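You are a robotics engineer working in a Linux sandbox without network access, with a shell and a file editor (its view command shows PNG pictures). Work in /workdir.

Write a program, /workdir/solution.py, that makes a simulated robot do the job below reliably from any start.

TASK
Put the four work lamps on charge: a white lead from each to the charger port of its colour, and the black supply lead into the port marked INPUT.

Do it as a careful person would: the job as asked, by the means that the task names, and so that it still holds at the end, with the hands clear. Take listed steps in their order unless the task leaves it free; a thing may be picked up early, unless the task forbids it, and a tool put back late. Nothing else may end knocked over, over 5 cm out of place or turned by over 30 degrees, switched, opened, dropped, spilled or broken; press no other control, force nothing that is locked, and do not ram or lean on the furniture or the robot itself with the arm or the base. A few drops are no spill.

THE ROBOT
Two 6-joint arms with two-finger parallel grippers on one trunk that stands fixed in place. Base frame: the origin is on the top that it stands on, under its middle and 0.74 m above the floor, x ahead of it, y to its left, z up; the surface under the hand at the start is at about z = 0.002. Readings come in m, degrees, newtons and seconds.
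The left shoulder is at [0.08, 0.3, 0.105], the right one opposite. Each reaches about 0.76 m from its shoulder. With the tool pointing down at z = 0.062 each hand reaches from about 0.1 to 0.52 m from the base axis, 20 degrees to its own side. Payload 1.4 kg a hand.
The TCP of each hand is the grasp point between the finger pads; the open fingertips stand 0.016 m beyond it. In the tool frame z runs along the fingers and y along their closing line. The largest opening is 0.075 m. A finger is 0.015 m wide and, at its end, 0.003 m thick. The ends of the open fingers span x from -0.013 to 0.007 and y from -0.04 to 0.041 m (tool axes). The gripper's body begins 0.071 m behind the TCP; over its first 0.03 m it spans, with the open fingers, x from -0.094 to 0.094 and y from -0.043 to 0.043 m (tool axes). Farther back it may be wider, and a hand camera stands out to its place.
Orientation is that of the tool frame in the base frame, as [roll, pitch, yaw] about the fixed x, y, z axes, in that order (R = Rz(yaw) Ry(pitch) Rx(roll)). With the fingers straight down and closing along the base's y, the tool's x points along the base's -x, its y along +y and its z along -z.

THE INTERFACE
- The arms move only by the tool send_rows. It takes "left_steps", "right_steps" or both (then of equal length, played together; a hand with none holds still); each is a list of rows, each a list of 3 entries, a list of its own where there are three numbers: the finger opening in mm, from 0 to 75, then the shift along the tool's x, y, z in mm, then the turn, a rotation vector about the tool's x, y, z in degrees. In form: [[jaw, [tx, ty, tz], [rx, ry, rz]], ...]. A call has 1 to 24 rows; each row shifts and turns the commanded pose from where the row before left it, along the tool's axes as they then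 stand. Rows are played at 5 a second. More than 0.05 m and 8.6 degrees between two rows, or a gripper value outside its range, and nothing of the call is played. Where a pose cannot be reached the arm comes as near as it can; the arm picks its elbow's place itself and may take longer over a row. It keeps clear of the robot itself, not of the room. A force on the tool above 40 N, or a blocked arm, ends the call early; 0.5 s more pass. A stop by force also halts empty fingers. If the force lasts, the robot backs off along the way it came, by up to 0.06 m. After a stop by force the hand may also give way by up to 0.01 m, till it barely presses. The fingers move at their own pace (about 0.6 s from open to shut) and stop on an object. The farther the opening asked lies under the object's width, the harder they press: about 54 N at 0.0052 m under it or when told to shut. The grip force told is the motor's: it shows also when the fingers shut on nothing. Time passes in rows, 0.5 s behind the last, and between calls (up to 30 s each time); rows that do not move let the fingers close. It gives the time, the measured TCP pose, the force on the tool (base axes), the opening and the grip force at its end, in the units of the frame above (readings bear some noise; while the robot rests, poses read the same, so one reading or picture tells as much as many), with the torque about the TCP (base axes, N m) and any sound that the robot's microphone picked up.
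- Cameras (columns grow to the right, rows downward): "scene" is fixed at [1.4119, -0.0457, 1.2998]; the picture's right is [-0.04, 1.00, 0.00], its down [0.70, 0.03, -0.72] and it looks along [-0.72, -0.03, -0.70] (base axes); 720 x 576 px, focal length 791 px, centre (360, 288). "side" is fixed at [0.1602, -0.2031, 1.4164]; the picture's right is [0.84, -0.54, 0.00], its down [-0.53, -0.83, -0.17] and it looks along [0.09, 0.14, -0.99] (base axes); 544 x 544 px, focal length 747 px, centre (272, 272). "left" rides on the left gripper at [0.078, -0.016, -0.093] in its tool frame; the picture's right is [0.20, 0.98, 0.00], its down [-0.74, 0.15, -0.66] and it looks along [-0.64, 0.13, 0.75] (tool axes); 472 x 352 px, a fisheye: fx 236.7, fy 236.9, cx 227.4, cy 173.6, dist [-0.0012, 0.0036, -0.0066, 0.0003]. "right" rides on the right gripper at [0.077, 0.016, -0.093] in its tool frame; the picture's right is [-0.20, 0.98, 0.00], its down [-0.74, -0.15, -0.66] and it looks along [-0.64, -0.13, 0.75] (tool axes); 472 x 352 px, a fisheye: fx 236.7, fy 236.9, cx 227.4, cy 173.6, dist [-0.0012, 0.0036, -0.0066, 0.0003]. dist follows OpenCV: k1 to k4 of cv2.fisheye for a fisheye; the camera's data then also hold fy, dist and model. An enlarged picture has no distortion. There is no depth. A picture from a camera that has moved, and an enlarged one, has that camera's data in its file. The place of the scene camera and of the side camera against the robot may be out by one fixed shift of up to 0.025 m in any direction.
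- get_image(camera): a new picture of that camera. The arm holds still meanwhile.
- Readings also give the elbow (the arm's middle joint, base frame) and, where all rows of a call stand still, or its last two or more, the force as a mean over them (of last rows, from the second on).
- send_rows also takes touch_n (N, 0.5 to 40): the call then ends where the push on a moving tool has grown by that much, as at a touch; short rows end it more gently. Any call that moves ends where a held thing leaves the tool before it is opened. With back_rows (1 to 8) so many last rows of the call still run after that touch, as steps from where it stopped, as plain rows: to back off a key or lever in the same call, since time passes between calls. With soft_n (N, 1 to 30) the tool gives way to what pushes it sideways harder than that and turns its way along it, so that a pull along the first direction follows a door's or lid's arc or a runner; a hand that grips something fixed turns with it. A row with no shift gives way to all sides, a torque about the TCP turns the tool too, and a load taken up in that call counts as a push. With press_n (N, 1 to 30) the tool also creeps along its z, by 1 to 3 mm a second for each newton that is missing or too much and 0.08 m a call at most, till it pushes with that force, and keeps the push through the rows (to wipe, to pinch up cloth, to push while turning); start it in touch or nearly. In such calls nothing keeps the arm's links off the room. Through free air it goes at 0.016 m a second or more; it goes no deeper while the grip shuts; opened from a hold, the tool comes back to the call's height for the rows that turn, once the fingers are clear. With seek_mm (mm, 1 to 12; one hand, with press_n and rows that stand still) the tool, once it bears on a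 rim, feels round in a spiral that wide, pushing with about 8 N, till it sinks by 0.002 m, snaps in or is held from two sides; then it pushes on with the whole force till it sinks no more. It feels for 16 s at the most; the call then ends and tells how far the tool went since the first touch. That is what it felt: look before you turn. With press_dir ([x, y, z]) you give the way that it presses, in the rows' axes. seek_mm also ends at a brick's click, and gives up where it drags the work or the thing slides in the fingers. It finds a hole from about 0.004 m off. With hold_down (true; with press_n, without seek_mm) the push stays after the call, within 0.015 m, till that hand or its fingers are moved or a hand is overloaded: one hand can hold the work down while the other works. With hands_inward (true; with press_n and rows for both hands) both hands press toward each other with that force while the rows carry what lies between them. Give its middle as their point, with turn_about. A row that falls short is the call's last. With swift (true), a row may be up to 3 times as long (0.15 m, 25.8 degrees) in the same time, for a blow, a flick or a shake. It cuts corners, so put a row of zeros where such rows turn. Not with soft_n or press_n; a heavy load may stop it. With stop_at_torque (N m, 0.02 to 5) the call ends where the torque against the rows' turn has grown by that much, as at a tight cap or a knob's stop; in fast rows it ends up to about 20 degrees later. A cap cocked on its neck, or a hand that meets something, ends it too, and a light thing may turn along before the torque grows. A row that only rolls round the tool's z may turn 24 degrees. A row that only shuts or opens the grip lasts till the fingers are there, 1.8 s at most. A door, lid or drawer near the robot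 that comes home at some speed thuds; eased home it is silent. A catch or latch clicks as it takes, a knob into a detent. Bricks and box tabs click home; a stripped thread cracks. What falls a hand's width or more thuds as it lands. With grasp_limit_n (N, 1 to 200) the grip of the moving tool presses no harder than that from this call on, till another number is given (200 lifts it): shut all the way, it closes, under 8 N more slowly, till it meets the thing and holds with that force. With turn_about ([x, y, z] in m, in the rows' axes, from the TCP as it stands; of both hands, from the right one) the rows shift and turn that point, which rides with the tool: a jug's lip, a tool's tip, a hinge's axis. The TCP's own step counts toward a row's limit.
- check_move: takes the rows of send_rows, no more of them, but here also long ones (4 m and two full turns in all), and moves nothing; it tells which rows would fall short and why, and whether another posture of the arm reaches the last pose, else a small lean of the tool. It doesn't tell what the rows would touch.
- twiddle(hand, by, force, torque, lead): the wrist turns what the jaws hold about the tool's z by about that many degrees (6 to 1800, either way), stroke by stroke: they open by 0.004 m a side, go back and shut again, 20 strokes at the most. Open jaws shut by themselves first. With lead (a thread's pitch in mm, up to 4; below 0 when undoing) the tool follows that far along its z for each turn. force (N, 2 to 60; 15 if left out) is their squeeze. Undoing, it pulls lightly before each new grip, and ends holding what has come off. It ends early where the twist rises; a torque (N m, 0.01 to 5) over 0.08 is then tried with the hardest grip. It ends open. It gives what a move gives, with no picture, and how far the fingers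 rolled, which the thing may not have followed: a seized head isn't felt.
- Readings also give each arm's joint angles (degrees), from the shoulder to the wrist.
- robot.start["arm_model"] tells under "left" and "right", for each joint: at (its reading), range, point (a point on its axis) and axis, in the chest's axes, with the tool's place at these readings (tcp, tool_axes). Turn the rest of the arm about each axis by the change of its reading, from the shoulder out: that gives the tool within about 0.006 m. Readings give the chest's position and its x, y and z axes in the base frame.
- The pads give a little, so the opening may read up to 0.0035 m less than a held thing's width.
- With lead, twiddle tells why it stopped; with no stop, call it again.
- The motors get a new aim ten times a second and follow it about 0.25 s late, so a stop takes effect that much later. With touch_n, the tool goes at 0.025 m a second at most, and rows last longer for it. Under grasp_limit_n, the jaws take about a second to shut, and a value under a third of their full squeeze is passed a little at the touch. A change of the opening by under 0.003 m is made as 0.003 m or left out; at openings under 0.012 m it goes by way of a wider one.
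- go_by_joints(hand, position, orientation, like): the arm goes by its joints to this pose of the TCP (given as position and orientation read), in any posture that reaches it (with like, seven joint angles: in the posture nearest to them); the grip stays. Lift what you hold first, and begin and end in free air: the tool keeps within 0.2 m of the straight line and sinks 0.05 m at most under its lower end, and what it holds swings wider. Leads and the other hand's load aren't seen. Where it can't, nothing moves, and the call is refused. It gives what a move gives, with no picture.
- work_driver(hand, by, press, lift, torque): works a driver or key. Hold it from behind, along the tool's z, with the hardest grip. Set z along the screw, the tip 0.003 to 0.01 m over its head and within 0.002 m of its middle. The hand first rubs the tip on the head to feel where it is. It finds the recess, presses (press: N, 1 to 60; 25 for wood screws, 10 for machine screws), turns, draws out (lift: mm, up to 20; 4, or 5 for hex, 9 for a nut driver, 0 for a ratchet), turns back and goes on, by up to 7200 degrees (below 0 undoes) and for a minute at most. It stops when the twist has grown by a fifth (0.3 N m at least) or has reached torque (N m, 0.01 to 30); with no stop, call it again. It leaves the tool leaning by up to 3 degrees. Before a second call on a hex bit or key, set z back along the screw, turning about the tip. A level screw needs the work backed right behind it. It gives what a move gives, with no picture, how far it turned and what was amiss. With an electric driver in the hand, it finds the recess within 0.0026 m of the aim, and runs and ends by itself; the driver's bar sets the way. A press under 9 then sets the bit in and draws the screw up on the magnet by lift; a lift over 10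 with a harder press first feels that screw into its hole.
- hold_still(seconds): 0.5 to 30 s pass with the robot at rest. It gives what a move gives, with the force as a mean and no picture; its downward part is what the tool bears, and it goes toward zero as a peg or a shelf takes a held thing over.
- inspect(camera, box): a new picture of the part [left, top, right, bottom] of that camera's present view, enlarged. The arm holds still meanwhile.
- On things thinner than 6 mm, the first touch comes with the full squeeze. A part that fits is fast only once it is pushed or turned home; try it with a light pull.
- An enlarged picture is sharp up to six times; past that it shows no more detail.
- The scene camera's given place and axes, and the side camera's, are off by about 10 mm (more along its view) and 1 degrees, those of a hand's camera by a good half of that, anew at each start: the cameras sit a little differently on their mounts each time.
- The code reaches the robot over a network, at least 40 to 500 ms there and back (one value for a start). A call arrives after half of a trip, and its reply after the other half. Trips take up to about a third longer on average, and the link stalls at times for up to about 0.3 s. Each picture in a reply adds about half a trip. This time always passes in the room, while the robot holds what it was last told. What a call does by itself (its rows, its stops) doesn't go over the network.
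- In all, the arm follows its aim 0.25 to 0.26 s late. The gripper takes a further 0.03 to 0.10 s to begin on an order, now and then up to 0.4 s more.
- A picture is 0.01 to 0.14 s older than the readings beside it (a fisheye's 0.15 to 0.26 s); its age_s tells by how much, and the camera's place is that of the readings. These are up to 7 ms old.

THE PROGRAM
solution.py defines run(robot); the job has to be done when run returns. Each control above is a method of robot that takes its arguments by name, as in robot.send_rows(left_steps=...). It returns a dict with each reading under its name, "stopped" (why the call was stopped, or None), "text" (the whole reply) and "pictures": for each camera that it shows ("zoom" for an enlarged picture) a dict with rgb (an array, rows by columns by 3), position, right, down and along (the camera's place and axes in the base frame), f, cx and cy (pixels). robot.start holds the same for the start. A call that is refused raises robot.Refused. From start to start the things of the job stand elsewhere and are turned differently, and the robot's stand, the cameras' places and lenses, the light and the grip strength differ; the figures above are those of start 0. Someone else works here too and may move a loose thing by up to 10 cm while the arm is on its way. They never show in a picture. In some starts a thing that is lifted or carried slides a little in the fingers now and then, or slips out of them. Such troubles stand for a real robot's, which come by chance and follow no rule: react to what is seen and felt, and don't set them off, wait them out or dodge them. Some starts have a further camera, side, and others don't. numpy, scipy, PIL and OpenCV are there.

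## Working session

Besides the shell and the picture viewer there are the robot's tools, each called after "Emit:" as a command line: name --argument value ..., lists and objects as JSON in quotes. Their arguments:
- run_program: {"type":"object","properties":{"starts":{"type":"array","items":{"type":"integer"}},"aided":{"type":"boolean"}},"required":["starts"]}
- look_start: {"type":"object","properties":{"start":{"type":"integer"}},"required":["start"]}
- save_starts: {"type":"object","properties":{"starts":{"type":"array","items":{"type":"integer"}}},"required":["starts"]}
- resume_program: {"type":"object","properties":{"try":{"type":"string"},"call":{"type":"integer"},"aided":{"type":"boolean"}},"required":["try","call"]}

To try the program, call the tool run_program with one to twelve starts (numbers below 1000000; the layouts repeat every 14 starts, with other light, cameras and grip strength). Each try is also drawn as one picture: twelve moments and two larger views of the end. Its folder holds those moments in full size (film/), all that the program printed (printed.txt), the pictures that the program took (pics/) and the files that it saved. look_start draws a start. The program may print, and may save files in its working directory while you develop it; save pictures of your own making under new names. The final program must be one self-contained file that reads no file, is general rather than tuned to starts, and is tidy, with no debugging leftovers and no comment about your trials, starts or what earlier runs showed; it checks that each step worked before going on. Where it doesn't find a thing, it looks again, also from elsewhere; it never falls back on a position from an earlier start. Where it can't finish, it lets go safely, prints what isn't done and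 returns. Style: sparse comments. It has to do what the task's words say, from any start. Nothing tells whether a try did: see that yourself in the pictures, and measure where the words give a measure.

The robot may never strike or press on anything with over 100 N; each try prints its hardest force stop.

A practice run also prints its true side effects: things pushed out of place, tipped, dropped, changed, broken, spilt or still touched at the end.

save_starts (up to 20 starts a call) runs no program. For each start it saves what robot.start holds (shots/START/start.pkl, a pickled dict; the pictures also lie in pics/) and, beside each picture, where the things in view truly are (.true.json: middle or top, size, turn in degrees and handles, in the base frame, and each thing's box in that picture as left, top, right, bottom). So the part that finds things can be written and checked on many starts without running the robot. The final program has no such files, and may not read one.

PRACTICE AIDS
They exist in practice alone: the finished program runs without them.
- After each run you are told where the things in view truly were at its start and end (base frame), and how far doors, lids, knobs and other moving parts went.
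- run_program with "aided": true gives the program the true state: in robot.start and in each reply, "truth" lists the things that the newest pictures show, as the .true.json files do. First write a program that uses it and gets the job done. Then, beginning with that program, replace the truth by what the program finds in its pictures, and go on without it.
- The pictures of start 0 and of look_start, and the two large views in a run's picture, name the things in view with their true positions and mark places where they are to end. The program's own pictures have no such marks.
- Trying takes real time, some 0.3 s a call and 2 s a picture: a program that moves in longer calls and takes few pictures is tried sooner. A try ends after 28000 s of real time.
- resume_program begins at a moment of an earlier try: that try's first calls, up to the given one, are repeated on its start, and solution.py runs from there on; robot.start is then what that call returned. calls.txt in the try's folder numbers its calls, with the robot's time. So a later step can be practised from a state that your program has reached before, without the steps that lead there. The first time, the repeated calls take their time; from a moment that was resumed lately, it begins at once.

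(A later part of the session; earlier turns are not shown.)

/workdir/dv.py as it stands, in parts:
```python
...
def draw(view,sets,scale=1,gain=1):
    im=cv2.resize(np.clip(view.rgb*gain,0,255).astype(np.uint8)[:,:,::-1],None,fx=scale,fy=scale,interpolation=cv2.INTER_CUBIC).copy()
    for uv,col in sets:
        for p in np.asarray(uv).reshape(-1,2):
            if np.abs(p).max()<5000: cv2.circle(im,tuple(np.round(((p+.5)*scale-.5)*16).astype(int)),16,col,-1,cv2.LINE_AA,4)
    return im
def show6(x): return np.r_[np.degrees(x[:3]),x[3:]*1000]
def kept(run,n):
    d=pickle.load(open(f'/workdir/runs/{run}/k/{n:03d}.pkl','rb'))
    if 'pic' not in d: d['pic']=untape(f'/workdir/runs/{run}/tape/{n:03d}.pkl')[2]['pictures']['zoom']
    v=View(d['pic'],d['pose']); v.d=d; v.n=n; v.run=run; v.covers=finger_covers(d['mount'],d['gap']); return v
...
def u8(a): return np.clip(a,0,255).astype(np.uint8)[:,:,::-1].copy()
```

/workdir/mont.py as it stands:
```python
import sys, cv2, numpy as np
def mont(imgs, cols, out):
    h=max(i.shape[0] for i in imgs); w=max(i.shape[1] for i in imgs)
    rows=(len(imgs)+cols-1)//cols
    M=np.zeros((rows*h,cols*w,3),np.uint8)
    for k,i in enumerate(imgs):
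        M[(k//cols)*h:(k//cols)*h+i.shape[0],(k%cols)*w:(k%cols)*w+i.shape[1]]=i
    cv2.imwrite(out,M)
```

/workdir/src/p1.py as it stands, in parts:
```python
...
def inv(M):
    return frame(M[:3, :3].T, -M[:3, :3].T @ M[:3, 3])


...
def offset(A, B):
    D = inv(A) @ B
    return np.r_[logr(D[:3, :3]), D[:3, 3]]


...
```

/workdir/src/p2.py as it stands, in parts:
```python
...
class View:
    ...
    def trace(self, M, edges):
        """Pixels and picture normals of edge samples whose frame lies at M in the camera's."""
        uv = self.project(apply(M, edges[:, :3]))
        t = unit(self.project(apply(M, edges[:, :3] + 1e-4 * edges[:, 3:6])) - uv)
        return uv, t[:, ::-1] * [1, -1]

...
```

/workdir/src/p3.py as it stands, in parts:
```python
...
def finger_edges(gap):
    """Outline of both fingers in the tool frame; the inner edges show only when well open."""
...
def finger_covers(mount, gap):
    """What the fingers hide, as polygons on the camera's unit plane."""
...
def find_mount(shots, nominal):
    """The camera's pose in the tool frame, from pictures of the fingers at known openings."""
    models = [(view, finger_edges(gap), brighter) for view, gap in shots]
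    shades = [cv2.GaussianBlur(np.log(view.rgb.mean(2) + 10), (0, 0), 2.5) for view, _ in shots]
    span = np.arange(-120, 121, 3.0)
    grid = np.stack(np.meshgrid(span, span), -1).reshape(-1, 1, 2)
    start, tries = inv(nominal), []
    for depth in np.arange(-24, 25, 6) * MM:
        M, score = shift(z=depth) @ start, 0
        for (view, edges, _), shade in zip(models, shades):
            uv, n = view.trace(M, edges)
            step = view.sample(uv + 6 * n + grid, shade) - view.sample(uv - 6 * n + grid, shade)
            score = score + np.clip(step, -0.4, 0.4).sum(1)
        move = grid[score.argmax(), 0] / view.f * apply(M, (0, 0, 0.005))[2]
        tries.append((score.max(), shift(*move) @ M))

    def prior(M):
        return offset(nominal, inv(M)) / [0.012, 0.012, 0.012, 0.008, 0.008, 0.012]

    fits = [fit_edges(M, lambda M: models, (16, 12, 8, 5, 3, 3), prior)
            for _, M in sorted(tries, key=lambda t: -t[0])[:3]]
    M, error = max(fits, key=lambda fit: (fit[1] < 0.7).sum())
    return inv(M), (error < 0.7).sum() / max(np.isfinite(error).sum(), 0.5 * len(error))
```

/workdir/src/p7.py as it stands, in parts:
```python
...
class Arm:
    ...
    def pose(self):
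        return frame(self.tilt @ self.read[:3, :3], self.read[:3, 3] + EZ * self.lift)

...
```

```bash
cd /workdir && cat src/p7.py e3.py e5.py e6.py dv.py vw.py build.py
```

```text
# ---------------------------------------------------------------- arms

JOINTS = [0, 1, 3, 4, 5, 6]
STIFFNESS = np.array([80, 80, 80, 10, 10, 10.0])


class Stuck(Exception):
    """A step could not be done."""


class Arm:
    """Poses are given in the base frame; tilt and lift correct what the motors read."""

    def __init__(self, robot, side):
        self.robot, self.side = robot, side
        model, chest = robot.start["arm_model"][side], np.array(robot.start["chest position"])
        self.home = np.radians(model["at"])[JOINTS]
        self.limits = np.radians(model["range"])[JOINTS]
        self.points = np.array(model["point"])[JOINTS] + chest
        self.axes = unit(np.array(model["axis"])[JOINTS])
        self.rest = frame(Rotation.from_matrix(np.array(model["tool_axes"]).T).as_matrix(), model["tcp"] + chest)
        self.rising = np.radians([0.3, 0.85, 0.6, 0.55, 0.55, 0.7])
        self.falling = -np.radians([0.3, 1.15, 1.0, 0.6, 0.55, 0.7])
        self.tilt, self.lift = np.eye(3), 0.0
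        self.jaw, self.lost = 75.0, False
        self.take(robot.start)
        self.command = self.read.copy()
        self.lens = Lens(robot.start["pictures"][side])
        self.mount = self.nominal = inv(self.read) @ told_pose(robot.start["pictures"][side])

    def take(self, reply):
        side = self.side
        self.read = frame(Rotation.from_euler("xyz", reply[side + "_orientation"], degrees=True).as_matrix(),
                          reply[side + "_position"])
        self.q = self.solve(self.read, np.radians(reply[side + "_joint angles"])[JOINTS])[0]
        self.gap, self.force = reply[side + "_finger_gap"], np.array(reply[side + "_ft_force"])
        self.reply = reply

    @property
    def pose(self):
        return frame(self.tilt @ self.read[:3, :3], self.read[:3, 3] + EZ * self.lift)

    def forward(self, q):
        M, points, axes = np.eye(4), [], []
        for point, axis, turn in zip(self.points, self.axes, q - self.home):
            points.append(apply(M, point))
            axes.append(M[:3, :3] @ axis)
            R = rotv(axis * turn)
            M = M @ frame(R, point - R @ point)
        M, axes = M @ self.rest, np.array(axes)
        return M, np.vstack([np.cross(axes, M[:3, 3] - points).T, axes.T])

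    def solve(self, M, q):
        q, scale = q.copy(), np.array([1, 1, 1, 0.2, 0.2, 0.2])
        for _ in range(40):
            at, J = self.forward(q)
            e = np.r_[M[:3, 3] - at[:3, 3], logr(M[:3, :3] @ at[:3, :3].T)] * scale
            if np.abs(e).max() < 2e-6:
                break
            J = J * scale[:, None]
            step = np.linalg.solve(J.T @ J + 1e-5 * np.eye(6), J.T @ e)
            q += step * min(1, 0.3 / np.abs(step).max())
        return q, np.abs(e).max()

    def joints(self, M, q=None):
        read = frame(self.tilt.T @ M[:3, :3], M[:3, 3] - EZ * self.lift)
        return self.solve(read, self.q if q is None else q)

    def reaches(self, M, spare=0.012):
        """Whether the pose, and one a little farther out, lie inside the joints' ranges."""
        out = unit((M[:3, 3] - self.points[0]) * [1, 1, 0]) * spare
        for target in (M, shift(*out) @ M):
            q, miss = self.joints(target, self.home)
            if miss > 1e-4 or (q < self.limits[:, 0] + 0.02).any() or (q > self.limits[:, 1] - 0.02).any():
                return False
        return True

    def rows(self, poses):
        rows, at = [], self.command
        for M in poses:
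            move, turn = M[:3, 3] - at[:3, 3], logr(M[:3, :3] @ at[:3, :3].T)
            n = int(max(np.linalg.norm(move) / 0.048, np.linalg.norm(turn) / 0.145)) + 1
            R = at[:3, :3]
            for _ in range(n):
                rows.append([float(self.jaw), (R.T @ move / n / MM).tolist(), np.degrees(R.T @ turn / n).tolist()])
                R = rotv(turn / n) @ R
            at = M
        return rows

    def allows(self, qs):
        """Whether the arm's own checks let these commands through."""
        rows = self.rows([self.forward(q)[0] for q in qs])
        text = self.robot.check_move(**{self.side + "_steps": rows[:24]})["text"]
        if "fall short" in text: log("short", text)  #D
        return "fall short" not in text

    def send(self, poses, **options):
        rows, self.command = self.rows(poses), poses[-1]
        for i in range(0, len(rows), 24):
            self.take(self.robot.send_rows(**{self.side + "_steps": rows[i:i + 24]}, **options))
            if "heard" in self.reply: log("heard", self.reply["heard"])  #D
            if self.reply["stopped"] or "out of reach" in self.reply["text"]:
                self.lost = True
                log("stopped", self.side, self.reply["stopped"], [k + str(v) for k, v in self.reply.items() if "reach" in k])  #D
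                return False
        return True

    def drive(self, qs, **options):
        return self.send([self.forward(q)[0] for q in qs], **options)

    def leaning(self, M, force, point):
        """The command under which the soft joints rest at a pose while a point of it pushes with this force."""
        q = self.joints(M)[0]
        J = self.forward(q)[1]
        torque = J.T @ np.r_[force, np.cross(point - M[:3, 3], force)]
        return q + (self.rising + self.falling) / 2 + torque / STIFFNESS

    def path(self, stops, step):
        """Joint angles along straight lines through the stops."""
        at, qs = self.pose, [self.q]
        for M in stops:
            move, turn = M[:3, 3] - at[:3, 3], logr(M[:3, :3] @ at[:3, :3].T)
            n = int(max(np.linalg.norm(move) / step, np.linalg.norm(turn) / (4 * step))) + 1
            for k in np.arange(1, n + 1) / n:
                q, miss = self.joints(frame(rotv(turn * k) @ at[:3, :3], at[:3, 3] + move * k), qs[-1])
                if miss > 0.004:
                    raise Stuck("a pose is out of reach")
                qs.append(np.clip(q, self.limits[:, 0] + 0.02, self.limits[:, 1] - 0.02))
            at = M
        return qs

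    def lead(self, qs):
        """The path's commands: each joint is led by its friction, on the side that it moves to."""
        middle, band = (self.rising + self.falling) / 2, (self.rising - self.falling) / 2
        side, out = np.zeros(6), []
        for a, b in zip(qs, qs[1:]):
            side = np.where(np.abs(b - a) > [6e-4, 6e-4, 6e-4, 1e-3, 1e-3, 3e-3], np.sign(b - a), side)
            out.append(b + middle + band * side)
        return out, side

    def move(self, *stops, step=0.03, free=True):
        """Goes through the stops and comes to rest; in free air it learns the joints' friction."""
        qs = self.path(stops, step)
        commands, side = self.lead(qs)
        if not self.drive(commands + commands[-1:] * 2 + [qs[-1] + (self.rising + self.falling) / 2]):
            raise Stuck("the arm met something")
        if free:
            short = np.clip(qs[-1] - self.q, -0.006, 0.006) * np.where(np.abs(qs[-1] - qs[0]) > 0.005, 0.7, 0.35)
            self.rising = np.clip(self.rising + short * (side > 0), -0.01, 0.05)
            self.falling = np.clip(self.falling + short * (side < 0), -0.05, 0.01)
        log("move", self.side, stops[-1][:3, 3] / MM, "err", (self.pose[:3, 3] - stops[-1][:3, 3]) / MM, np.degrees(self.q - qs[-1]), np.degrees(qs[-1] - qs[0]), lv=2)  #D

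    def grip(self, jaw):
        self.jaw = jaw
        self.send([self.command] * 2)

    def look(self, points):
        """An enlarged picture that shows these points of the base frame, as far as the camera can."""
        camera = self.pose @ self.mount
        box = self.lens.box(apply(inv(camera), points))
        pic = self.robot.inspect(camera=self.side, box=box)["pictures"]["zoom"]
        view = View(pic, camera)
        view.covers = finger_covers(self.mount, self.gap)
        keep(self, view, pic, box)  #D
        return view


def S6(x): return np.r_[np.degrees(x[:3]),x[3:]/MM]
COL=['red','green','yellow','blue']
def calib(a,s):
    a.move(frame(DOWN,(0.33,s*0.2,0.08))); shots=[]
    for jaw in(66,20):
        a.grip(jaw); shots.append((a.look(patch(a.pose,(-25,18),(-48,48),10)),a.gap))
    a.mount,q=find_mount(shots,a.nominal); log('mount',S6(offset(a.nominal,a.mount)),q)
def trim(a,M,yaw=False):
    R=level(M,0)[:3,:3]@M[:3,:3].T
    if yaw: R=M[:3,:3].T
    tcp=a.pose[:3,3]; z=(R@(M[:3,3]-tcp)+tcp)[2]
    a.tilt=R@a.tilt; a.lift+=TOP_Z-z
    log('trim',np.degrees(logr(a.tilt)),a.lift/MM)
def pick(a,kind,mid,yaw):
    plug=frame(yawed(np.radians(yaw)+np.pi),(*mid,TABLE_Z+SHAPES[kind].height/2))@shift(14*MM)
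    a.jaw=44
    a.move(frame(a.pose[:3,:3],(*a.pose[:2,3],0.085)),shift(z=0.07)@plug@inv(usual_hold(kind)),shift(z=0.035)@plug@inv(usual_hold(kind)))
    v=a.look(patch(plug,(-55,28),(-30,30)))
    P=max([fit_plug(v,plug@shift(x,y),kind) for x in(-.006,0,.006) for y in(-.008,-.004,0,.004,.008)],key=lambda p:p[1])
    plug,share=fit_plug(v,P[0],kind,2.0); log('plug',plug[:3,3]/MM,np.degrees(logr(plug[:3,:3]@yawed(-heading(plug)))),np.degrees(heading(plug)),share)
    plug=level(plug,TABLE_Z+SHAPES[kind].height/2); g=plug@inv(usual_hold(kind))
    a.jaw=SHAPES[kind].width/MM+16; a.move(shift(z=0.014)@g)
    v=a.look(patch(plug,(-38,16),(-15,15)))
    plug,share=fit_plug(v,plug,kind,2.0); log('pre',S6(offset(np.eye(4),inv(a.pose)@plug@HELD)),plug[2,3]/MM,share)
    g=level(plug,plug[2,3])@inv(usual_hold(kind))
    a.move(shift(z=0.005)@g,shift(z=-0.004)@g,free=False,step=0.01)
    v=a.look(patch(plug,(-38,16),(-15,15)))
    p2,share=fit_plug(v,plug,kind,3.0); log('down',S6(offset(np.eye(4),inv(a.pose)@p2@HELD)),share,a.force)
    a.grip(0); log('gap',a.gap,S6(offset(g,a.pose)))
    a.move(shift(z=0.05)@g)
    return held(a,kind,usual_hold(kind))
def held(a,kind,guess):
    v=a.look(patch(a.pose@usual_hold(kind),(-20,18),(-14,14)))
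    H,share=fit_held(v,a.mount,kind,guess,0.003); log('heldfree',kind,S6(offset(np.eye(4),H@HELD)),share,'tip',apply(H,(SHAPES[kind].reach,0,0))/MM)
    return H
def site(a,what,guess):
    if what=='lamp':
        v=a.look(patch(guess,(-34,34),(-44,44))); M=fit_lamp(v,guess)
        if M is None: L=find_lamps(v,*around(guess[:3,3],0.07)); M=min(L,key=lambda l:dist(l[1][:3,3],guess[:3,3]))[1]
        return M,M@LAMP_PORT
    v=a.look(patch(guess,(-14,14),(max(-84,what-84),min(84,what+84)))); M,_=find_charger(v,(guess[0,3]-.05,guess[0,3]+.05),(guess[1,3]-.1,guess[1,3]+.1),COL)
    return M,M@shift(y=what*MM)@CHARGER_PORT
def rel(a,port,H,kind): return S6(offset(port,a.pose@H@shift(SHAPES[kind].reach)))
def square(a,guess):
    a.jaw=56
    a.move(frame(a.pose[:3,:3],(*a.pose[:2,3],0.09)),frame(DOWN,(guess[0,3]+0.07,guess[1,3],0.09)))
    M,_=site(a,'lamp',guess); face=apply(M,(35*MM,0,0)); log('lamp',M[:3,3]/MM,np.degrees(heading(M)))
    R=DOWN@rotv(EY*0.14); x0=face[0]+0.022+abs(np.sin(heading(M)))*0.032
    at=lambda x,z=0.033: frame(R,(x,face[1],z))
    a.move(at(x0,0.08),at(x0)); a.move(at(0.219+0.008-0.022),step=0.006,free=False)
    M,_=site(a,'lamp',level(shift(0.184,face[1]),TOP_Z)); log('pushed',M[:3,3]/MM,np.degrees(heading(M)),a.pose[:3,3]/MM,np.degrees(logr(a.pose[:3,:3]@DOWN)),a.force)
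    a.move(at(0.245),at(0.255,0.085),free=False,step=0.02)
    M,_=site(a,'lamp',M); log('left',M[:3,3]/MM,np.degrees(heading(M)))
    return M
def insert(a,kind,H,what,guess):
    port=guess@(LAMP_PORT if what=='lamp' else shift(y=what*MM)@CHARGER_PORT); L=SHAPES[kind].reach
    def at(d,y=0,z=0): return port@shift(d*MM-L,y*MM,z*MM)@inv(H)
    a.move(shift(z=0.035)@at(-35),at(-28))
    for d in(-14,-7,-2):
        guess,port=site(a,what,guess); log('rel',rel(a,port,H,kind),'site',guess[:3,3]/MM,np.degrees(logr(guess[:3,:3])))
        if d==-14: H=held(a,kind,H)
        a.move(at(d),step=0.006)
    guess,port=site(a,what,guess); c=rel(a,port,H,kind); log('rel',c)
    a.move(at(7),step=0.004,free=False)
    guess,port=site(a,what,guess); c=rel(a,port,H,kind); log('in',c)
    plan=[(F,'') for F in(4,7,10,12,14)]+[(14,w) for w in('','z+','z-','y+','y-','p+','p-','w+','w-','r+','r-','')]+[(F,'') for F in(16,18,20)]
    for F,w in plan:
        M=at(c[3]+1,*(c[4:] if c[3]>1.2 else (0,0))); f=F*port[:3,0]; sg=1 if '+' in w else -1
        if 'z' in w: f=f+sg*7*port[:3,2]
        if 'y' in w: f=f+sg*2*port[:3,1]
        for k,ch in enumerate('rpw'):
            if ch in w: P=M@H@shift(L-0.002); M=P@frame(rotv(np.eye(3)[k]*sg*0.045))@inv(P)@M
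        cmd=a.leaning(M,f,(M@H)[:3,3])
        if F>10 and not a.allows([cmd]): continue
        a.drive([cmd]*3)
        guess,port=site(a,what,guess); c=rel(a,port,H,kind)
        log('push',F,w,'cam',c,'F',a.force,'site',guess[:3,3]/MM,np.degrees(logr(guess[:3,:3])))
        if a.lost or 'heard' in a.reply or c[3]>8.3: break
    if a.lost: a.command=a.read.copy(); a.lost=False
    a.drive([a.q+(a.rising+a.falling)/2]*2)
    guess,port=site(a,what,guess); log('relaxed',rel(a,port,H,kind),a.force)
    a.grip(SHAPES[kind].width/MM+8); a.move(shift(z=0.03)@a.pose,shift(0.075,0,0.05)@a.pose); a.look(patch(port,(-45,25),(-50,50)))
def run(robot):
    robot=Tape(robot)
    T=robot.start['truth']; a=Arm(robot,'right'); calib(a,-1)
    def things(n): return sorted([t for t in T if t['name']==n],key=lambda t:t['centre'][1])
    def grab(t,kind): return pick(a,kind,t['centre'][:2],t['yaw']-90)
    a.move(frame(DOWN,(0.29,-0.3,0.11))); L=dict(find_lamps(a.look(patch(np.eye(4),(160,250),(-430,-200),54)),(0.13,0.28),(-0.45,-0.2)))
    L={k:level(v,TOP_Z) for k,v in L.items()}
    M,_=site(a,'lamp',L['yellow']); trim(a,M)
    for i,c in enumerate(('red','yellow')):
        lamp=square(a,L[c])
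        insert(a,'round',grab(things('white round plug')[i],'round'),'lamp',lamp)
    a.move(frame(DOWN,(0.33,-0.4,0.1)))
def S6(x): return np.r_[np.degrees(x[:3]),x[3:]/MM]
COL=['red','green','yellow','blue']
def calib(a,s):
    a.move(frame(DOWN,(0.33,s*0.2,0.08))); shots=[]
    for jaw in(66,20):
        a.grip(jaw); shots.append((a.look(patch(a.pose,(-25,18),(-48,48),10)),a.gap))
    a.mount,q=find_mount(shots,a.nominal); log('mount',S6(offset(a.nominal,a.mount)),q)
def trim(a,M,yaw=False):
    R=level(M,0)[:3,:3]@M[:3,:3].T
    if yaw: R=M[:3,:3].T
    tcp=a.pose[:3,3]; z=(R@(M[:3,3]-tcp)+tcp)[2]
    a.tilt=R@a.tilt; a.lift+=TOP_Z-z
    log('trim',np.degrees(logr(a.tilt)),a.lift/MM)
def pick(a,kind,mid,yaw):
    plug=frame(yawed(np.radians(yaw)+np.pi),(*mid,TABLE_Z+SHAPES[kind].height/2))@shift(14*MM)
    a.jaw=44
    a.move(frame(a.pose[:3,:3],(*a.pose[:2,3],0.085)),shift(z=0.07)@plug@inv(usual_hold(kind)),shift(z=0.035)@plug@inv(usual_hold(kind)))
    v=a.look(patch(plug,(-55,28),(-30,30)))
    P=max([fit_plug(v,plug@shift(x,y),kind) for x in(-.006,0,.006) for y in(-.008,-.004,0,.004,.008)],key=lambda p:p[1])
    plug,share=fit_plug(v,P[0],kind,2.0); log('plug',plug[:3,3]/MM,np.degrees(logr(plug[:3,:3]@yawed(-heading(plug)))),np.degrees(heading(plug)),share)
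    plug=level(plug,TABLE_Z+SHAPES[kind].height/2); g=plug@inv(usual_hold(kind))
    a.jaw=SHAPES[kind].width/MM+16; a.move(shift(z=0.014)@g)
    v=a.look(patch(plug,(-38,16),(-15,15)))
    plug,share=fit_plug(v,plug,kind,2.0); log('pre',S6(offset(np.eye(4),inv(a.pose)@plug@HELD)),plug[2,3]/MM,share)
    g=level(plug,plug[2,3])@inv(usual_hold(kind))
    a.move(shift(z=0.005)@g,shift(z=-0.004)@g,free=False,step=0.01)
    v=a.look(patch(plug,(-38,16),(-15,15)))
    p2,share=fit_plug(v,plug,kind,3.0); log('down',S6(offset(np.eye(4),inv(a.pose)@p2@HELD)),share,a.force)
    a.grip(0); log('gap',a.gap,S6(offset(g,a.pose)))
    a.move(shift(z=0.05)@g)
    return held(a,kind,usual_hold(kind))
def held(a,kind,guess):
    v=a.look(patch(a.pose@usual_hold(kind),(-20,18),(-14,14)))
    H,share=fit_held(v,a.mount,kind,guess,0.003); log('heldfree',kind,S6(offset(np.eye(4),H@HELD)),share,'tip',apply(H,(SHAPES[kind].reach,0,0))/MM)
    return H
def site(a,what,guess):
    if what=='lamp':
        v=a.look(patch(guess,(-34,34),(-44,44))); M=fit_lamp(v,guess)
        if M is None: L=find_lamps(v,*around(guess[:3,3],0.07)); M=min(L,key=lambda l:dist(l[1][:3,3],guess[:3,3]))[1]
        return M,M@LAMP_PORT
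    v=a.look(patch(guess,(-14,14),(max(-84,what-84),min(84,what+84)))); M,_=find_charger(v,(guess[0,3]-.05,guess[0,3]+.05),(guess[1,3]-.1,guess[1,3]+.1),COL)
    return M,M@shift(y=what*MM)@CHARGER_PORT
def rel(a,port,H,kind): return S6(offset(port,a.pose@H@shift(SHAPES[kind].reach)))
def square(a,guess):
    a.jaw=56
    a.move(frame(a.pose[:3,:3],(*a.pose[:2,3],0.09)),frame(DOWN,(guess[0,3]+0.07,guess[1,3],0.09)))
    M,_=site(a,'lamp',guess); face=apply(M,(35*MM,0,0)); log('lamp',M[:3,3]/MM,np.degrees(heading(M)))
    R=DOWN@rotv(EY*0.14); x0=face[0]+0.022+abs(np.sin(heading(M)))*0.032
    at=lambda x,z=0.033: frame(R,(x,face[1],z))
    a.move(at(x0,0.08),at(x0)); a.move(at(0.219+0.008-0.022),step=0.006,free=False)
    M,_=site(a,'lamp',level(shift(0.184,face[1]),TOP_Z)); log('pushed',M[:3,3]/MM,np.degrees(heading(M)),a.pose[:3,3]/MM,np.degrees(logr(a.pose[:3,:3]@DOWN)),a.force)
    a.move(at(0.245),at(0.255,0.085),free=False,step=0.02)
    M,_=site(a,'lamp',M); log('left',M[:3,3]/MM,np.degrees(heading(M)))
    return M
def insert(a,kind,H,what,guess):
    port=guess@(LAMP_PORT if what=='lamp' else shift(y=what*MM)@CHARGER_PORT); L=SHAPES[kind].reach
    def at(d,y=0,z=0): return port@shift(d*MM-L,y*MM,z*MM)@inv(H)
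    a.move(shift(z=0.035)@at(-35),at(-28))
    for d in(-14,-7,-2):
        guess,port=site(a,what,guess); log('rel',rel(a,port,H,kind),'site',guess[:3,3]/MM,np.degrees(logr(guess[:3,:3])))
        if d==-14: H=held(a,kind,H)
        a.move(at(d),step=0.006)
    guess,port=site(a,what,guess); c=rel(a,port,H,kind); log('rel',c)
    a.move(at(7),step=0.004,free=False)
    guess,port=site(a,what,guess); c=rel(a,port,H,kind); log('in',c)
    plan=[(F,'') for F in(4,7,10,12,14)]+[(14,'')]+[(12,w) for w in('','R-','R0','R-','R0','R-','R0')]+[(14,w) for w in('R-','R0','R-','R0')]
    for F,w in plan:
        M=at(c[3]+1,*(c[4:] if c[3]>1.2 else (0,0))); f=F*port[:3,0]; sg=1 if '+' in w else -1
        if 'z' in w: f=f+sg*7*port[:3,2]
        if 'y' in w: f=f+sg*2*port[:3,1]
        for k,ch in enumerate('rpw'):
            if ch in w: P=M@H@shift(L-0.002); M=P@frame(rotv(np.eye(3)[k]*sg*0.045))@inv(P)@M
        if w=='R-': P=M@H; M=P@frame(rotv(EX*-0.35))@inv(P)@M
        cmd=a.leaning(M,f,(M@H)[:3,3])
        if F>10 and not a.allows([cmd]): continue
        if 'R' in w: c0=a.solve(a.command,a.q)[0]; a.drive([c0+(cmd-c0)*k for k in(.25,.5,.75,1,1,1)])
        else: a.drive([cmd]*3)
        guess,port=site(a,what,guess); c=rel(a,port,H,kind)
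        log('push',F,w,'cam',c,'F',a.force,'site',guess[:3,3]/MM,np.degrees(logr(guess[:3,:3])))
        if a.lost or 'heard' in a.reply or c[3]>8.3: break
    if a.lost: a.command=a.read.copy(); a.lost=False
    a.drive([a.q+(a.rising+a.falling)/2]*2)
    guess,port=site(a,what,guess); log('relaxed',rel(a,port,H,kind),a.force)
    a.grip(SHAPES[kind].width/MM+8); a.move(shift(z=0.03)@a.pose,shift(0.075,0,0.05)@a.pose); a.look(patch(port,(-45,25),(-50,50)))
def run(robot):
    robot=Tape(robot)
    T=robot.start['truth']; a=Arm(robot,'right'); calib(a,-1)
    def things(n): return sorted([t for t in T if t['name']==n],key=lambda t:t['centre'][1])
    def grab(t,kind): return pick(a,kind,t['centre'][:2],t['yaw']-90)
    a.move(frame(DOWN,(0.29,-0.3,0.11))); L=dict(find_lamps(a.look(patch(np.eye(4),(160,250),(-430,-200),54)),(0.13,0.28),(-0.45,-0.2)))
    L={k:level(v,TOP_Z) for k,v in L.items()}
    M,_=site(a,'lamp',L['yellow']); trim(a,M)
    for i,c in enumerate(('red',)):
        lamp=square(a,L[c])
        insert(a,'round',grab(things('white round plug')[i],'round'),'lamp',lamp)
    a.move(frame(DOWN,(0.33,-0.4,0.1)))
def S6(x): return np.r_[np.degrees(x[:3]),x[3:]/MM]
def calib(a,s):
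    a.move(frame(DOWN,(0.33,s*0.2,0.08))); shots=[]
    for jaw in(66,20):
        a.grip(jaw); shots.append((a.look(patch(a.pose,(-25,18),(-48,48),10)),a.gap))
    a.mount,q=find_mount(shots,a.nominal); log('mount',S6(offset(a.nominal,a.mount)),q)
def run(robot):
    robot=Tape(robot)
    for side,s in(('right',-1),('left',1)):
        a=Arm(robot,side); calib(a,s); a.jaw=75
        for x,y,z in {'right':[(.33,-.08,.12),(.22,-.1,.15),(.22,-.25,.15),(.33,-.23,.13),(.33,-.38,.13),(.22,-.4,.15)],'left':[(.33,.2,.13),(.33,.05,.12),(.22,.03,.15),(.22,.17,.15)]}[side]:
            M=frame(DOWN,(x,y,z)); log(x,y,z,a.reaches(M))
            try: a.move(M)
            except Stuck as e: log(e); continue
            a.look(patch(shift(x,y+s*0.02),(-80,140),(-130,130),10))
        if s>0:
            a.move(frame(yawed(-1.1)@DOWN,(0.12,0.07,0.15))); a.look(patch(shift(.09,.09),(-100,100),(-110,70),54))
        a.move(frame(DOWN,(0.3,s*0.42,0.13)))
import sys, json, pickle, glob, os, importlib, types
import numpy as np, cv2
np.set_printoptions(precision=2,suppress=True,linewidth=200)
exec(compile(''.join(open(f).read() for f in sorted(glob.glob('/workdir/src/p*.py'))),'sol','exec'))
from mont import mont
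def loadpic(path):
    path=path.replace('.png','')
    d=json.load(open(path+'.json')); d['rgb']=cv2.imread(path+'.png')[:,:,::-1].copy(); return d
def oldpic(p):
    return dict(rgb=p.rgb,f=p.K[0,0],cx=p.K[0,2],cy=p.K[1,2],right=p.T[:3,0],down=p.T[:3,1],along=p.T[:3,2],position=p.T[:3,3])
def draw(view,sets,scale=1,gain=1):
    im=cv2.resize(np.clip(view.rgb*gain,0,255).astype(np.uint8)[:,:,::-1],None,fx=scale,fy=scale,interpolation=cv2.INTER_CUBIC).copy()
    for uv,col in sets:
        for p in np.asarray(uv).reshape(-1,2):
            if np.abs(p).max()<5000: cv2.circle(im,tuple(np.round(((p+.5)*scale-.5)*16).astype(int)),16,col,-1,cv2.LINE_AA,4)
    return im
def show6(x): return np.r_[np.degrees(x[:3]),x[3:]*1000]
def kept(run,n):
    d=pickle.load(open(f'/workdir/runs/{run}/k/{n:03d}.pkl','rb'))
    if 'pic' not in d: d['pic']=untape(f'/workdir/runs/{run}/tape/{n:03d}.pkl')[2]['pictures']['zoom']
    v=View(d['pic'],d['pose']); v.d=d; v.n=n; v.run=run; v.covers=finger_covers(d['mount'],d['gap']); return v
def allkept(run): return [kept(run,int(os.path.basename(f)[:-4])) for f in sorted(glob.glob(f'/workdir/runs/{run}/k/*.pkl'))]
OUT[0]='/tmp'
def u8(a): return np.clip(a,0,255).astype(np.uint8)[:,:,::-1].copy()
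from dv import *
run=sys.argv[1]; cols=int(sys.argv[3]) if len(sys.argv)>3 else 4
V=allkept(run) if sys.argv[2]=='all' else [kept(run,int(x)) for x in sys.argv[2].split(',')]
ims=[]
for v in V:
    if sys.argv[2]=='all' and 'calib' in v.d['who']: continue
    im=u8(v.rgb); cv2.putText(im,'%d f%d'%(v.n,v.f),(4,16),0,.6,(0,255,0),2); ims.append(im)
mont(ims,cols,'/workdir/v/a.png')
import glob,sys
args=sys.argv[1:]
s=''.join(open(f).read() for f in sorted(glob.glob('/workdir/src/p*.py')))
for a in args:
    if a=='final': s=''.join(l for l in s.splitlines(True) if not l.rstrip().endswith('#D'))
    elif ':' in a: s=s.replace('REPLAY = None','REPLAY = (%r, %s)'%tuple(a.split(':')))
    else: s+='\n'+open(a).read()
compile(s,'s','exec')
open('/workdir/solution.py','w').write(s.rstrip()+'\n')
```

```bash
cd /workdir && cat > t25.py <<'EOF'
from dv import *
ims=[]
for run in ['020_start20','020_start22','020_start24']:
    V=[kept(run,n) for n in (3,5)]
    m,q=find_mount([(v,v.d['gap']) for v in V],V[0].d['nominal'])
    print(run,show6(offset(V[0].d['nominal'],m)),q)
    for v in V:
        ims.append(draw(v,[(v.trace(inv(m),finger_edges(v.d['gap']))[0],(0,255,0)),(v.trace(inv(v.d['nominal']),finger_edges(v.d['gap']))[0],(0,0,255))]))
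mont(ims,3,'v/a.png')
EOF
python t25.py
```

```text
020_start20 [ 0.    0.    0.   -0.   -6.88  6.  ] 0.0
020_start22 [-0.06 -0.06  0.3  -0.67 -0.2   6.18] 0.4444444444444444
020_start24 [ 0.3  -0.67  0.66  2.34  2.89  0.94] 0.44036697247706424
```

View /workdir/v/a.png

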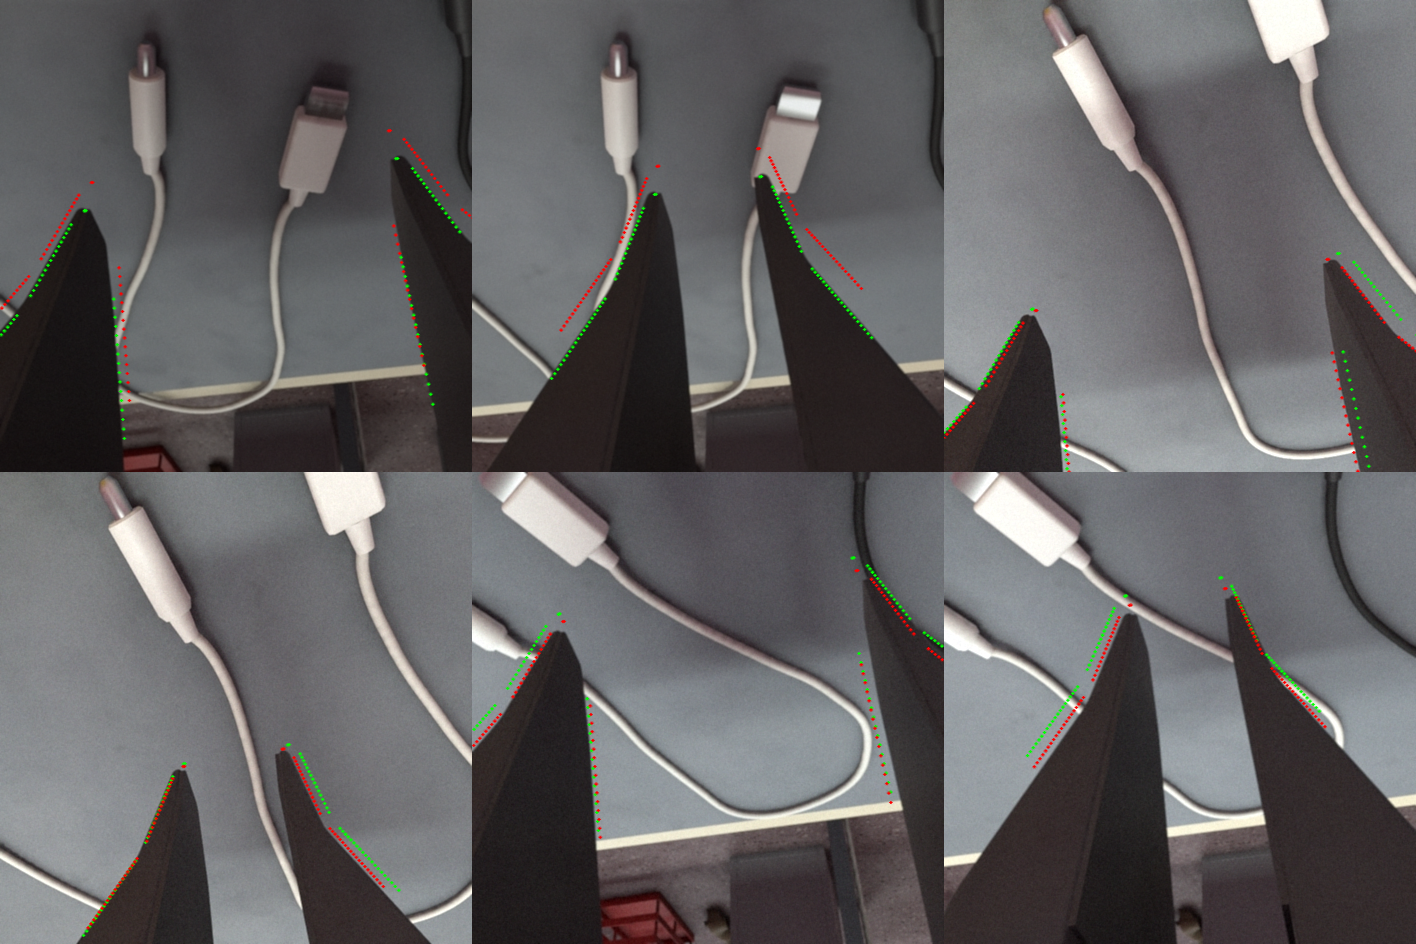

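```bash
cd /workdir && python - <<'EOF'
s=open('src/p3.py').read()
s=s.replace('''    models = [(view, finger_edges(gap), brighter) for view, gap in shots]
''','''    for view, _ in shots:
        view.covers = []
    models = [(view, finger_edges(gap), brighter) for view, gap in shots]
''')
open('src/p3.py','w').write(s)
EOF
cat > t25.py <<'EOF'
from dv import *
RUNS=sorted(glob.glob('runs/019_start*')+glob.glob('runs/020_start*'),key=lambda r:r[-2:])
MT={}
for run in RUNS:
  run=run[5:]
  for ns in((3,5),(21,23)):
    V=[kept(run,n) for n in ns]; t=time.time()
    m,q=find_mount([(v,v.d['gap']) for v in V],V[0].d['nominal'])
    print(run,V[0].d['side'],show6(offset(V[0].d['nominal'],m)),round(q,2),round(time.time()-t,2))
    MT[run,V[0].d['side']]=m
pickle.dump(MT,open('mounts.pkl','wb'))
EOF
python t25.py; ls runs/020_start20; cat shots/6/pics/*left*.true.json | head -c 1500; ls shots/6 shots/6/pics
```

```text
019_start14 right [ 0.33 -0.43 -0.07 -1.42 -2.84 -2.92] 0.99 0.76
019_start14 left [-0.01  0.42  0.17 -5.65  1.77  2.  ] 0.97 0.73
020_start15 right [ 0.41  0.45 -0.19  3.01 -1.38 -4.72] 0.98 0.7
020_start15 left [ 1.23  0.37  0.44  2.02 -1.84  2.79] 0.99 0.73
020_start16 right [ 1.06 -0.94 -0.45 -0.73 -0.42 -0.9 ] 0.97 0.73
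020_start16 left [-0.19 -0.07 -0.15 -0.25 -1.   -2.79] 0.98 0.74
020_start17 right [ 0.68 -0.23  0.36 -3.01  2.43  7.54] 0.99 0.71
020_start17 left [ 0.83 -0.33  0.36 -4.38 -5.04  0.39] 0.96 0.72
019_start18 right [ 0.43 -0.12 -0.23 -0.59  4.56 -6.26] 0.94 0.7
019_start18 left [ 0.59 -0.25 -0.42  1.06  3.57 13.65] 0.97 0.69
020_start19 right [ 0.37 -0.58 -0.53  4.47 -3.1   5.75] 0.98 0.72
020_start19 left [-0.03 -0.29  0.17  3.45 -0.65 -9.57] 0.99 0.71
020_start20 right [ 0.09  0.37 -0.24 -0.71 -6.28  6.26] 0.97 0.6
020_start20 left [-0.41 -0.06  0.4  -2.61  2.92  2.12] 0.96 0.59
020_start21 right [ 0.79  0.02 -0.1  -4.87 -2.42  1.58] 0.98 0.72
020_start21 left [ 0.01 -0.16  0.06 -7.87  3.28 20.51] 0.97 0.76
020_start22 right [ 0.12  0.15  0.18  0.18 -0.84  3.82] 0.99 0.78
020_start22 left [ 0.81  0.38  0.26 -1.23  3.14 -6.9 ] 0.99 0.76
020_start23 right [ 0.36 -0.36  0.65  1.99  5.5   5.96] 0.98 0.76
020_start23 left [-0.16  0.19  0.35 -1.37 -3.45  2.74] 0.97 0.79
020_start24 right [ 0.46 -0.18 -0.12 -0.41 -1.74  6.89] 0.94 0.78
020_start24 left [ 0.75  0.04  0.39 -2.24 -1.34 -3.42] 0.99 0.77
020_start25 right [-0.38  0.17  0.13  5.09 -4.43  4.55] 0.98 0.81
020_start25 left [ 0.61  0.13  0.35 -0.31  2.96 10.88] 0.98 0.76
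020_start26 right [ 0.91  0.96 -0.49  0.76  0.05 -2.37] 0.99 0.76
020_start26 left [-0.27  0.79  0.22  0.37 -0.2  -2.52] 0.97 0.7
020_start27 right [ 0.79  0.24 -0.28  1.44  3.92  2.51] 0.98 0.65
020_start27 left [0.52 0.28 0.09 5.23 0.06 2.11] 0.99 0.75
calls.txt
film
film.png
k
log.txt
pics
printed.txt
solution.py
tape
{"time_s": 0.0, "things": [{"name": "white lead", "centre": [0.465, -0.351, 0.004], "corners": [[0.382, -0.379, 0.007], [0.521, -0.388, 0.003], [0.524, -0.328, 0.003], [0.377, -0.325, 0.007]], "top_z": 0.007}, {"name": "white flat plug", "centre": [0.356, -0.327, 0.007], "size": [0.016, 0.009, 0.045], "yaw": 97.0, "tilt": 90, "foot_top_z": [0.002, 0.011]}, {"name": "white round plug", "centre": [0.362, -0.381, 0.007], "size": [0.01, 0.01, 0.046], "yaw": 95.0, "tilt": 90, "foot_top_z": [0.002, 0.012]}, {"name": "white lead", "centre": [0.449, -0.243, 0.004], "corners": [[0.358, -0.236, 0.007], [0.489, -0.294, 0.004], [0.516, -0.244, 0.003], [0.381, -0.19, 0.007]], "top_z": 0.007}, {"name": "white flat plug", "centre": [0.362, -0.182, 0.007], "size": [0.016, 0.009, 0.045], "yaw": 69.0, "tilt": 90, "foot_top_z": [0.002, 0.011]}, {"name": "white round plug", "centre": [0.338, -0.23, 0.007], "size": [0.01, 0.01, 0.046], "yaw": 74.0, "tilt": 90, "foot_top_z": [0.002, 0.012]}, {"name": "white lead", "centre": [0.395, 0.051, 0.004], "corners": [[0.307, 0.067, 0.007], [0.43, -0.003, 0.004], [0.459, 0.045, 0.004], [0.332, 0.115, 0.007]], "top_z": 0.007, "box": [-15, -47, 89, 114]}, {"name": "white flat plug", "centre": [0.289, 0.076, 0.007], "size": [0.016, 0.009, 0.045], "yaw": 62.0, "tilt": 90, "foot_top_z": [0.002, 0.011], "box": [21, -56, 64, -13]}, {"name": "white round plug", "centre": [0.313, 0.124, 0.007], "size": [0.01, 0.01, 0.046], "yaw": 62.0, "tilt":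 90, "foot_top_z": [0.0shots/6:
pics
start.pkl

shots/6/pics:
000_left.json
000_left.png
000_left.true.json
000_right.json
000_right.png
000_right.true.json
000_scene.json
000_scene.png
000_scene.true.json
000_side.json
000_side.png
000_side.true.json
```

```bash
cd /workdir && sed -i 's/np.arange(-24, 25, 6) \* MM/np.arange(-30, 31, 6) * MM/' src/p3.py && cat >> dv.py <<'EOF'
SURV=[r[5+9:] for r in sorted(glob.glob('/workdir/runs/019_start*')+glob.glob('/workdir/runs/020_start*'),key=lambda r:r[-2:])]
def sview(run,n):
    v=kept(run,n); m=pickle.load(open('/workdir/mounts.pkl','rb'))[run,v.d['side']]
    v.pose=v.pose@inv(v.d['mount'])@m; v.covers=finger_covers(m,v.d['gap']); return v
def truth(start):
    T={}
    for f in glob.glob('/workdir/shots/%d/pics/*.true.json'%(start%14)):
        for t in json.load(open(f))['things']: T[t['name'],tuple(t['centre'])]=t
    return list(T.values())
KIND={'white flat plug':'flat','white round plug':'round'}
def true_plugs(start):
    return [(KIND.get(t['name'],'black'),np.array(t['centre']),np.radians(t['yaw']+90)) for t in truth(start) if 'plug' in t['name']]
EOF
cat > t26.py <<'EOF'
from dv import *
print(set(t['name'] for t in truth(0)))
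ims=[]
for run in sys.argv[1].split(','):
  run=SURV[int(run)]
  for n in (15,13,7,27,25,17,11,9,29,31):
    ims.append(u8(sview(run,n).rgb))
mont([cv2.resize(i,None,fx=.75,fy=.75,interpolation=cv2.INTER_AREA) for i in ims],5,'v/a.png')
EOF
python t26.py 10,5
```

```text
{'yellow work lamp', 'white flat plug', 'black supply lead', 'lantern deck', 'black round plug', 'white round plug', 'white lead'}
```

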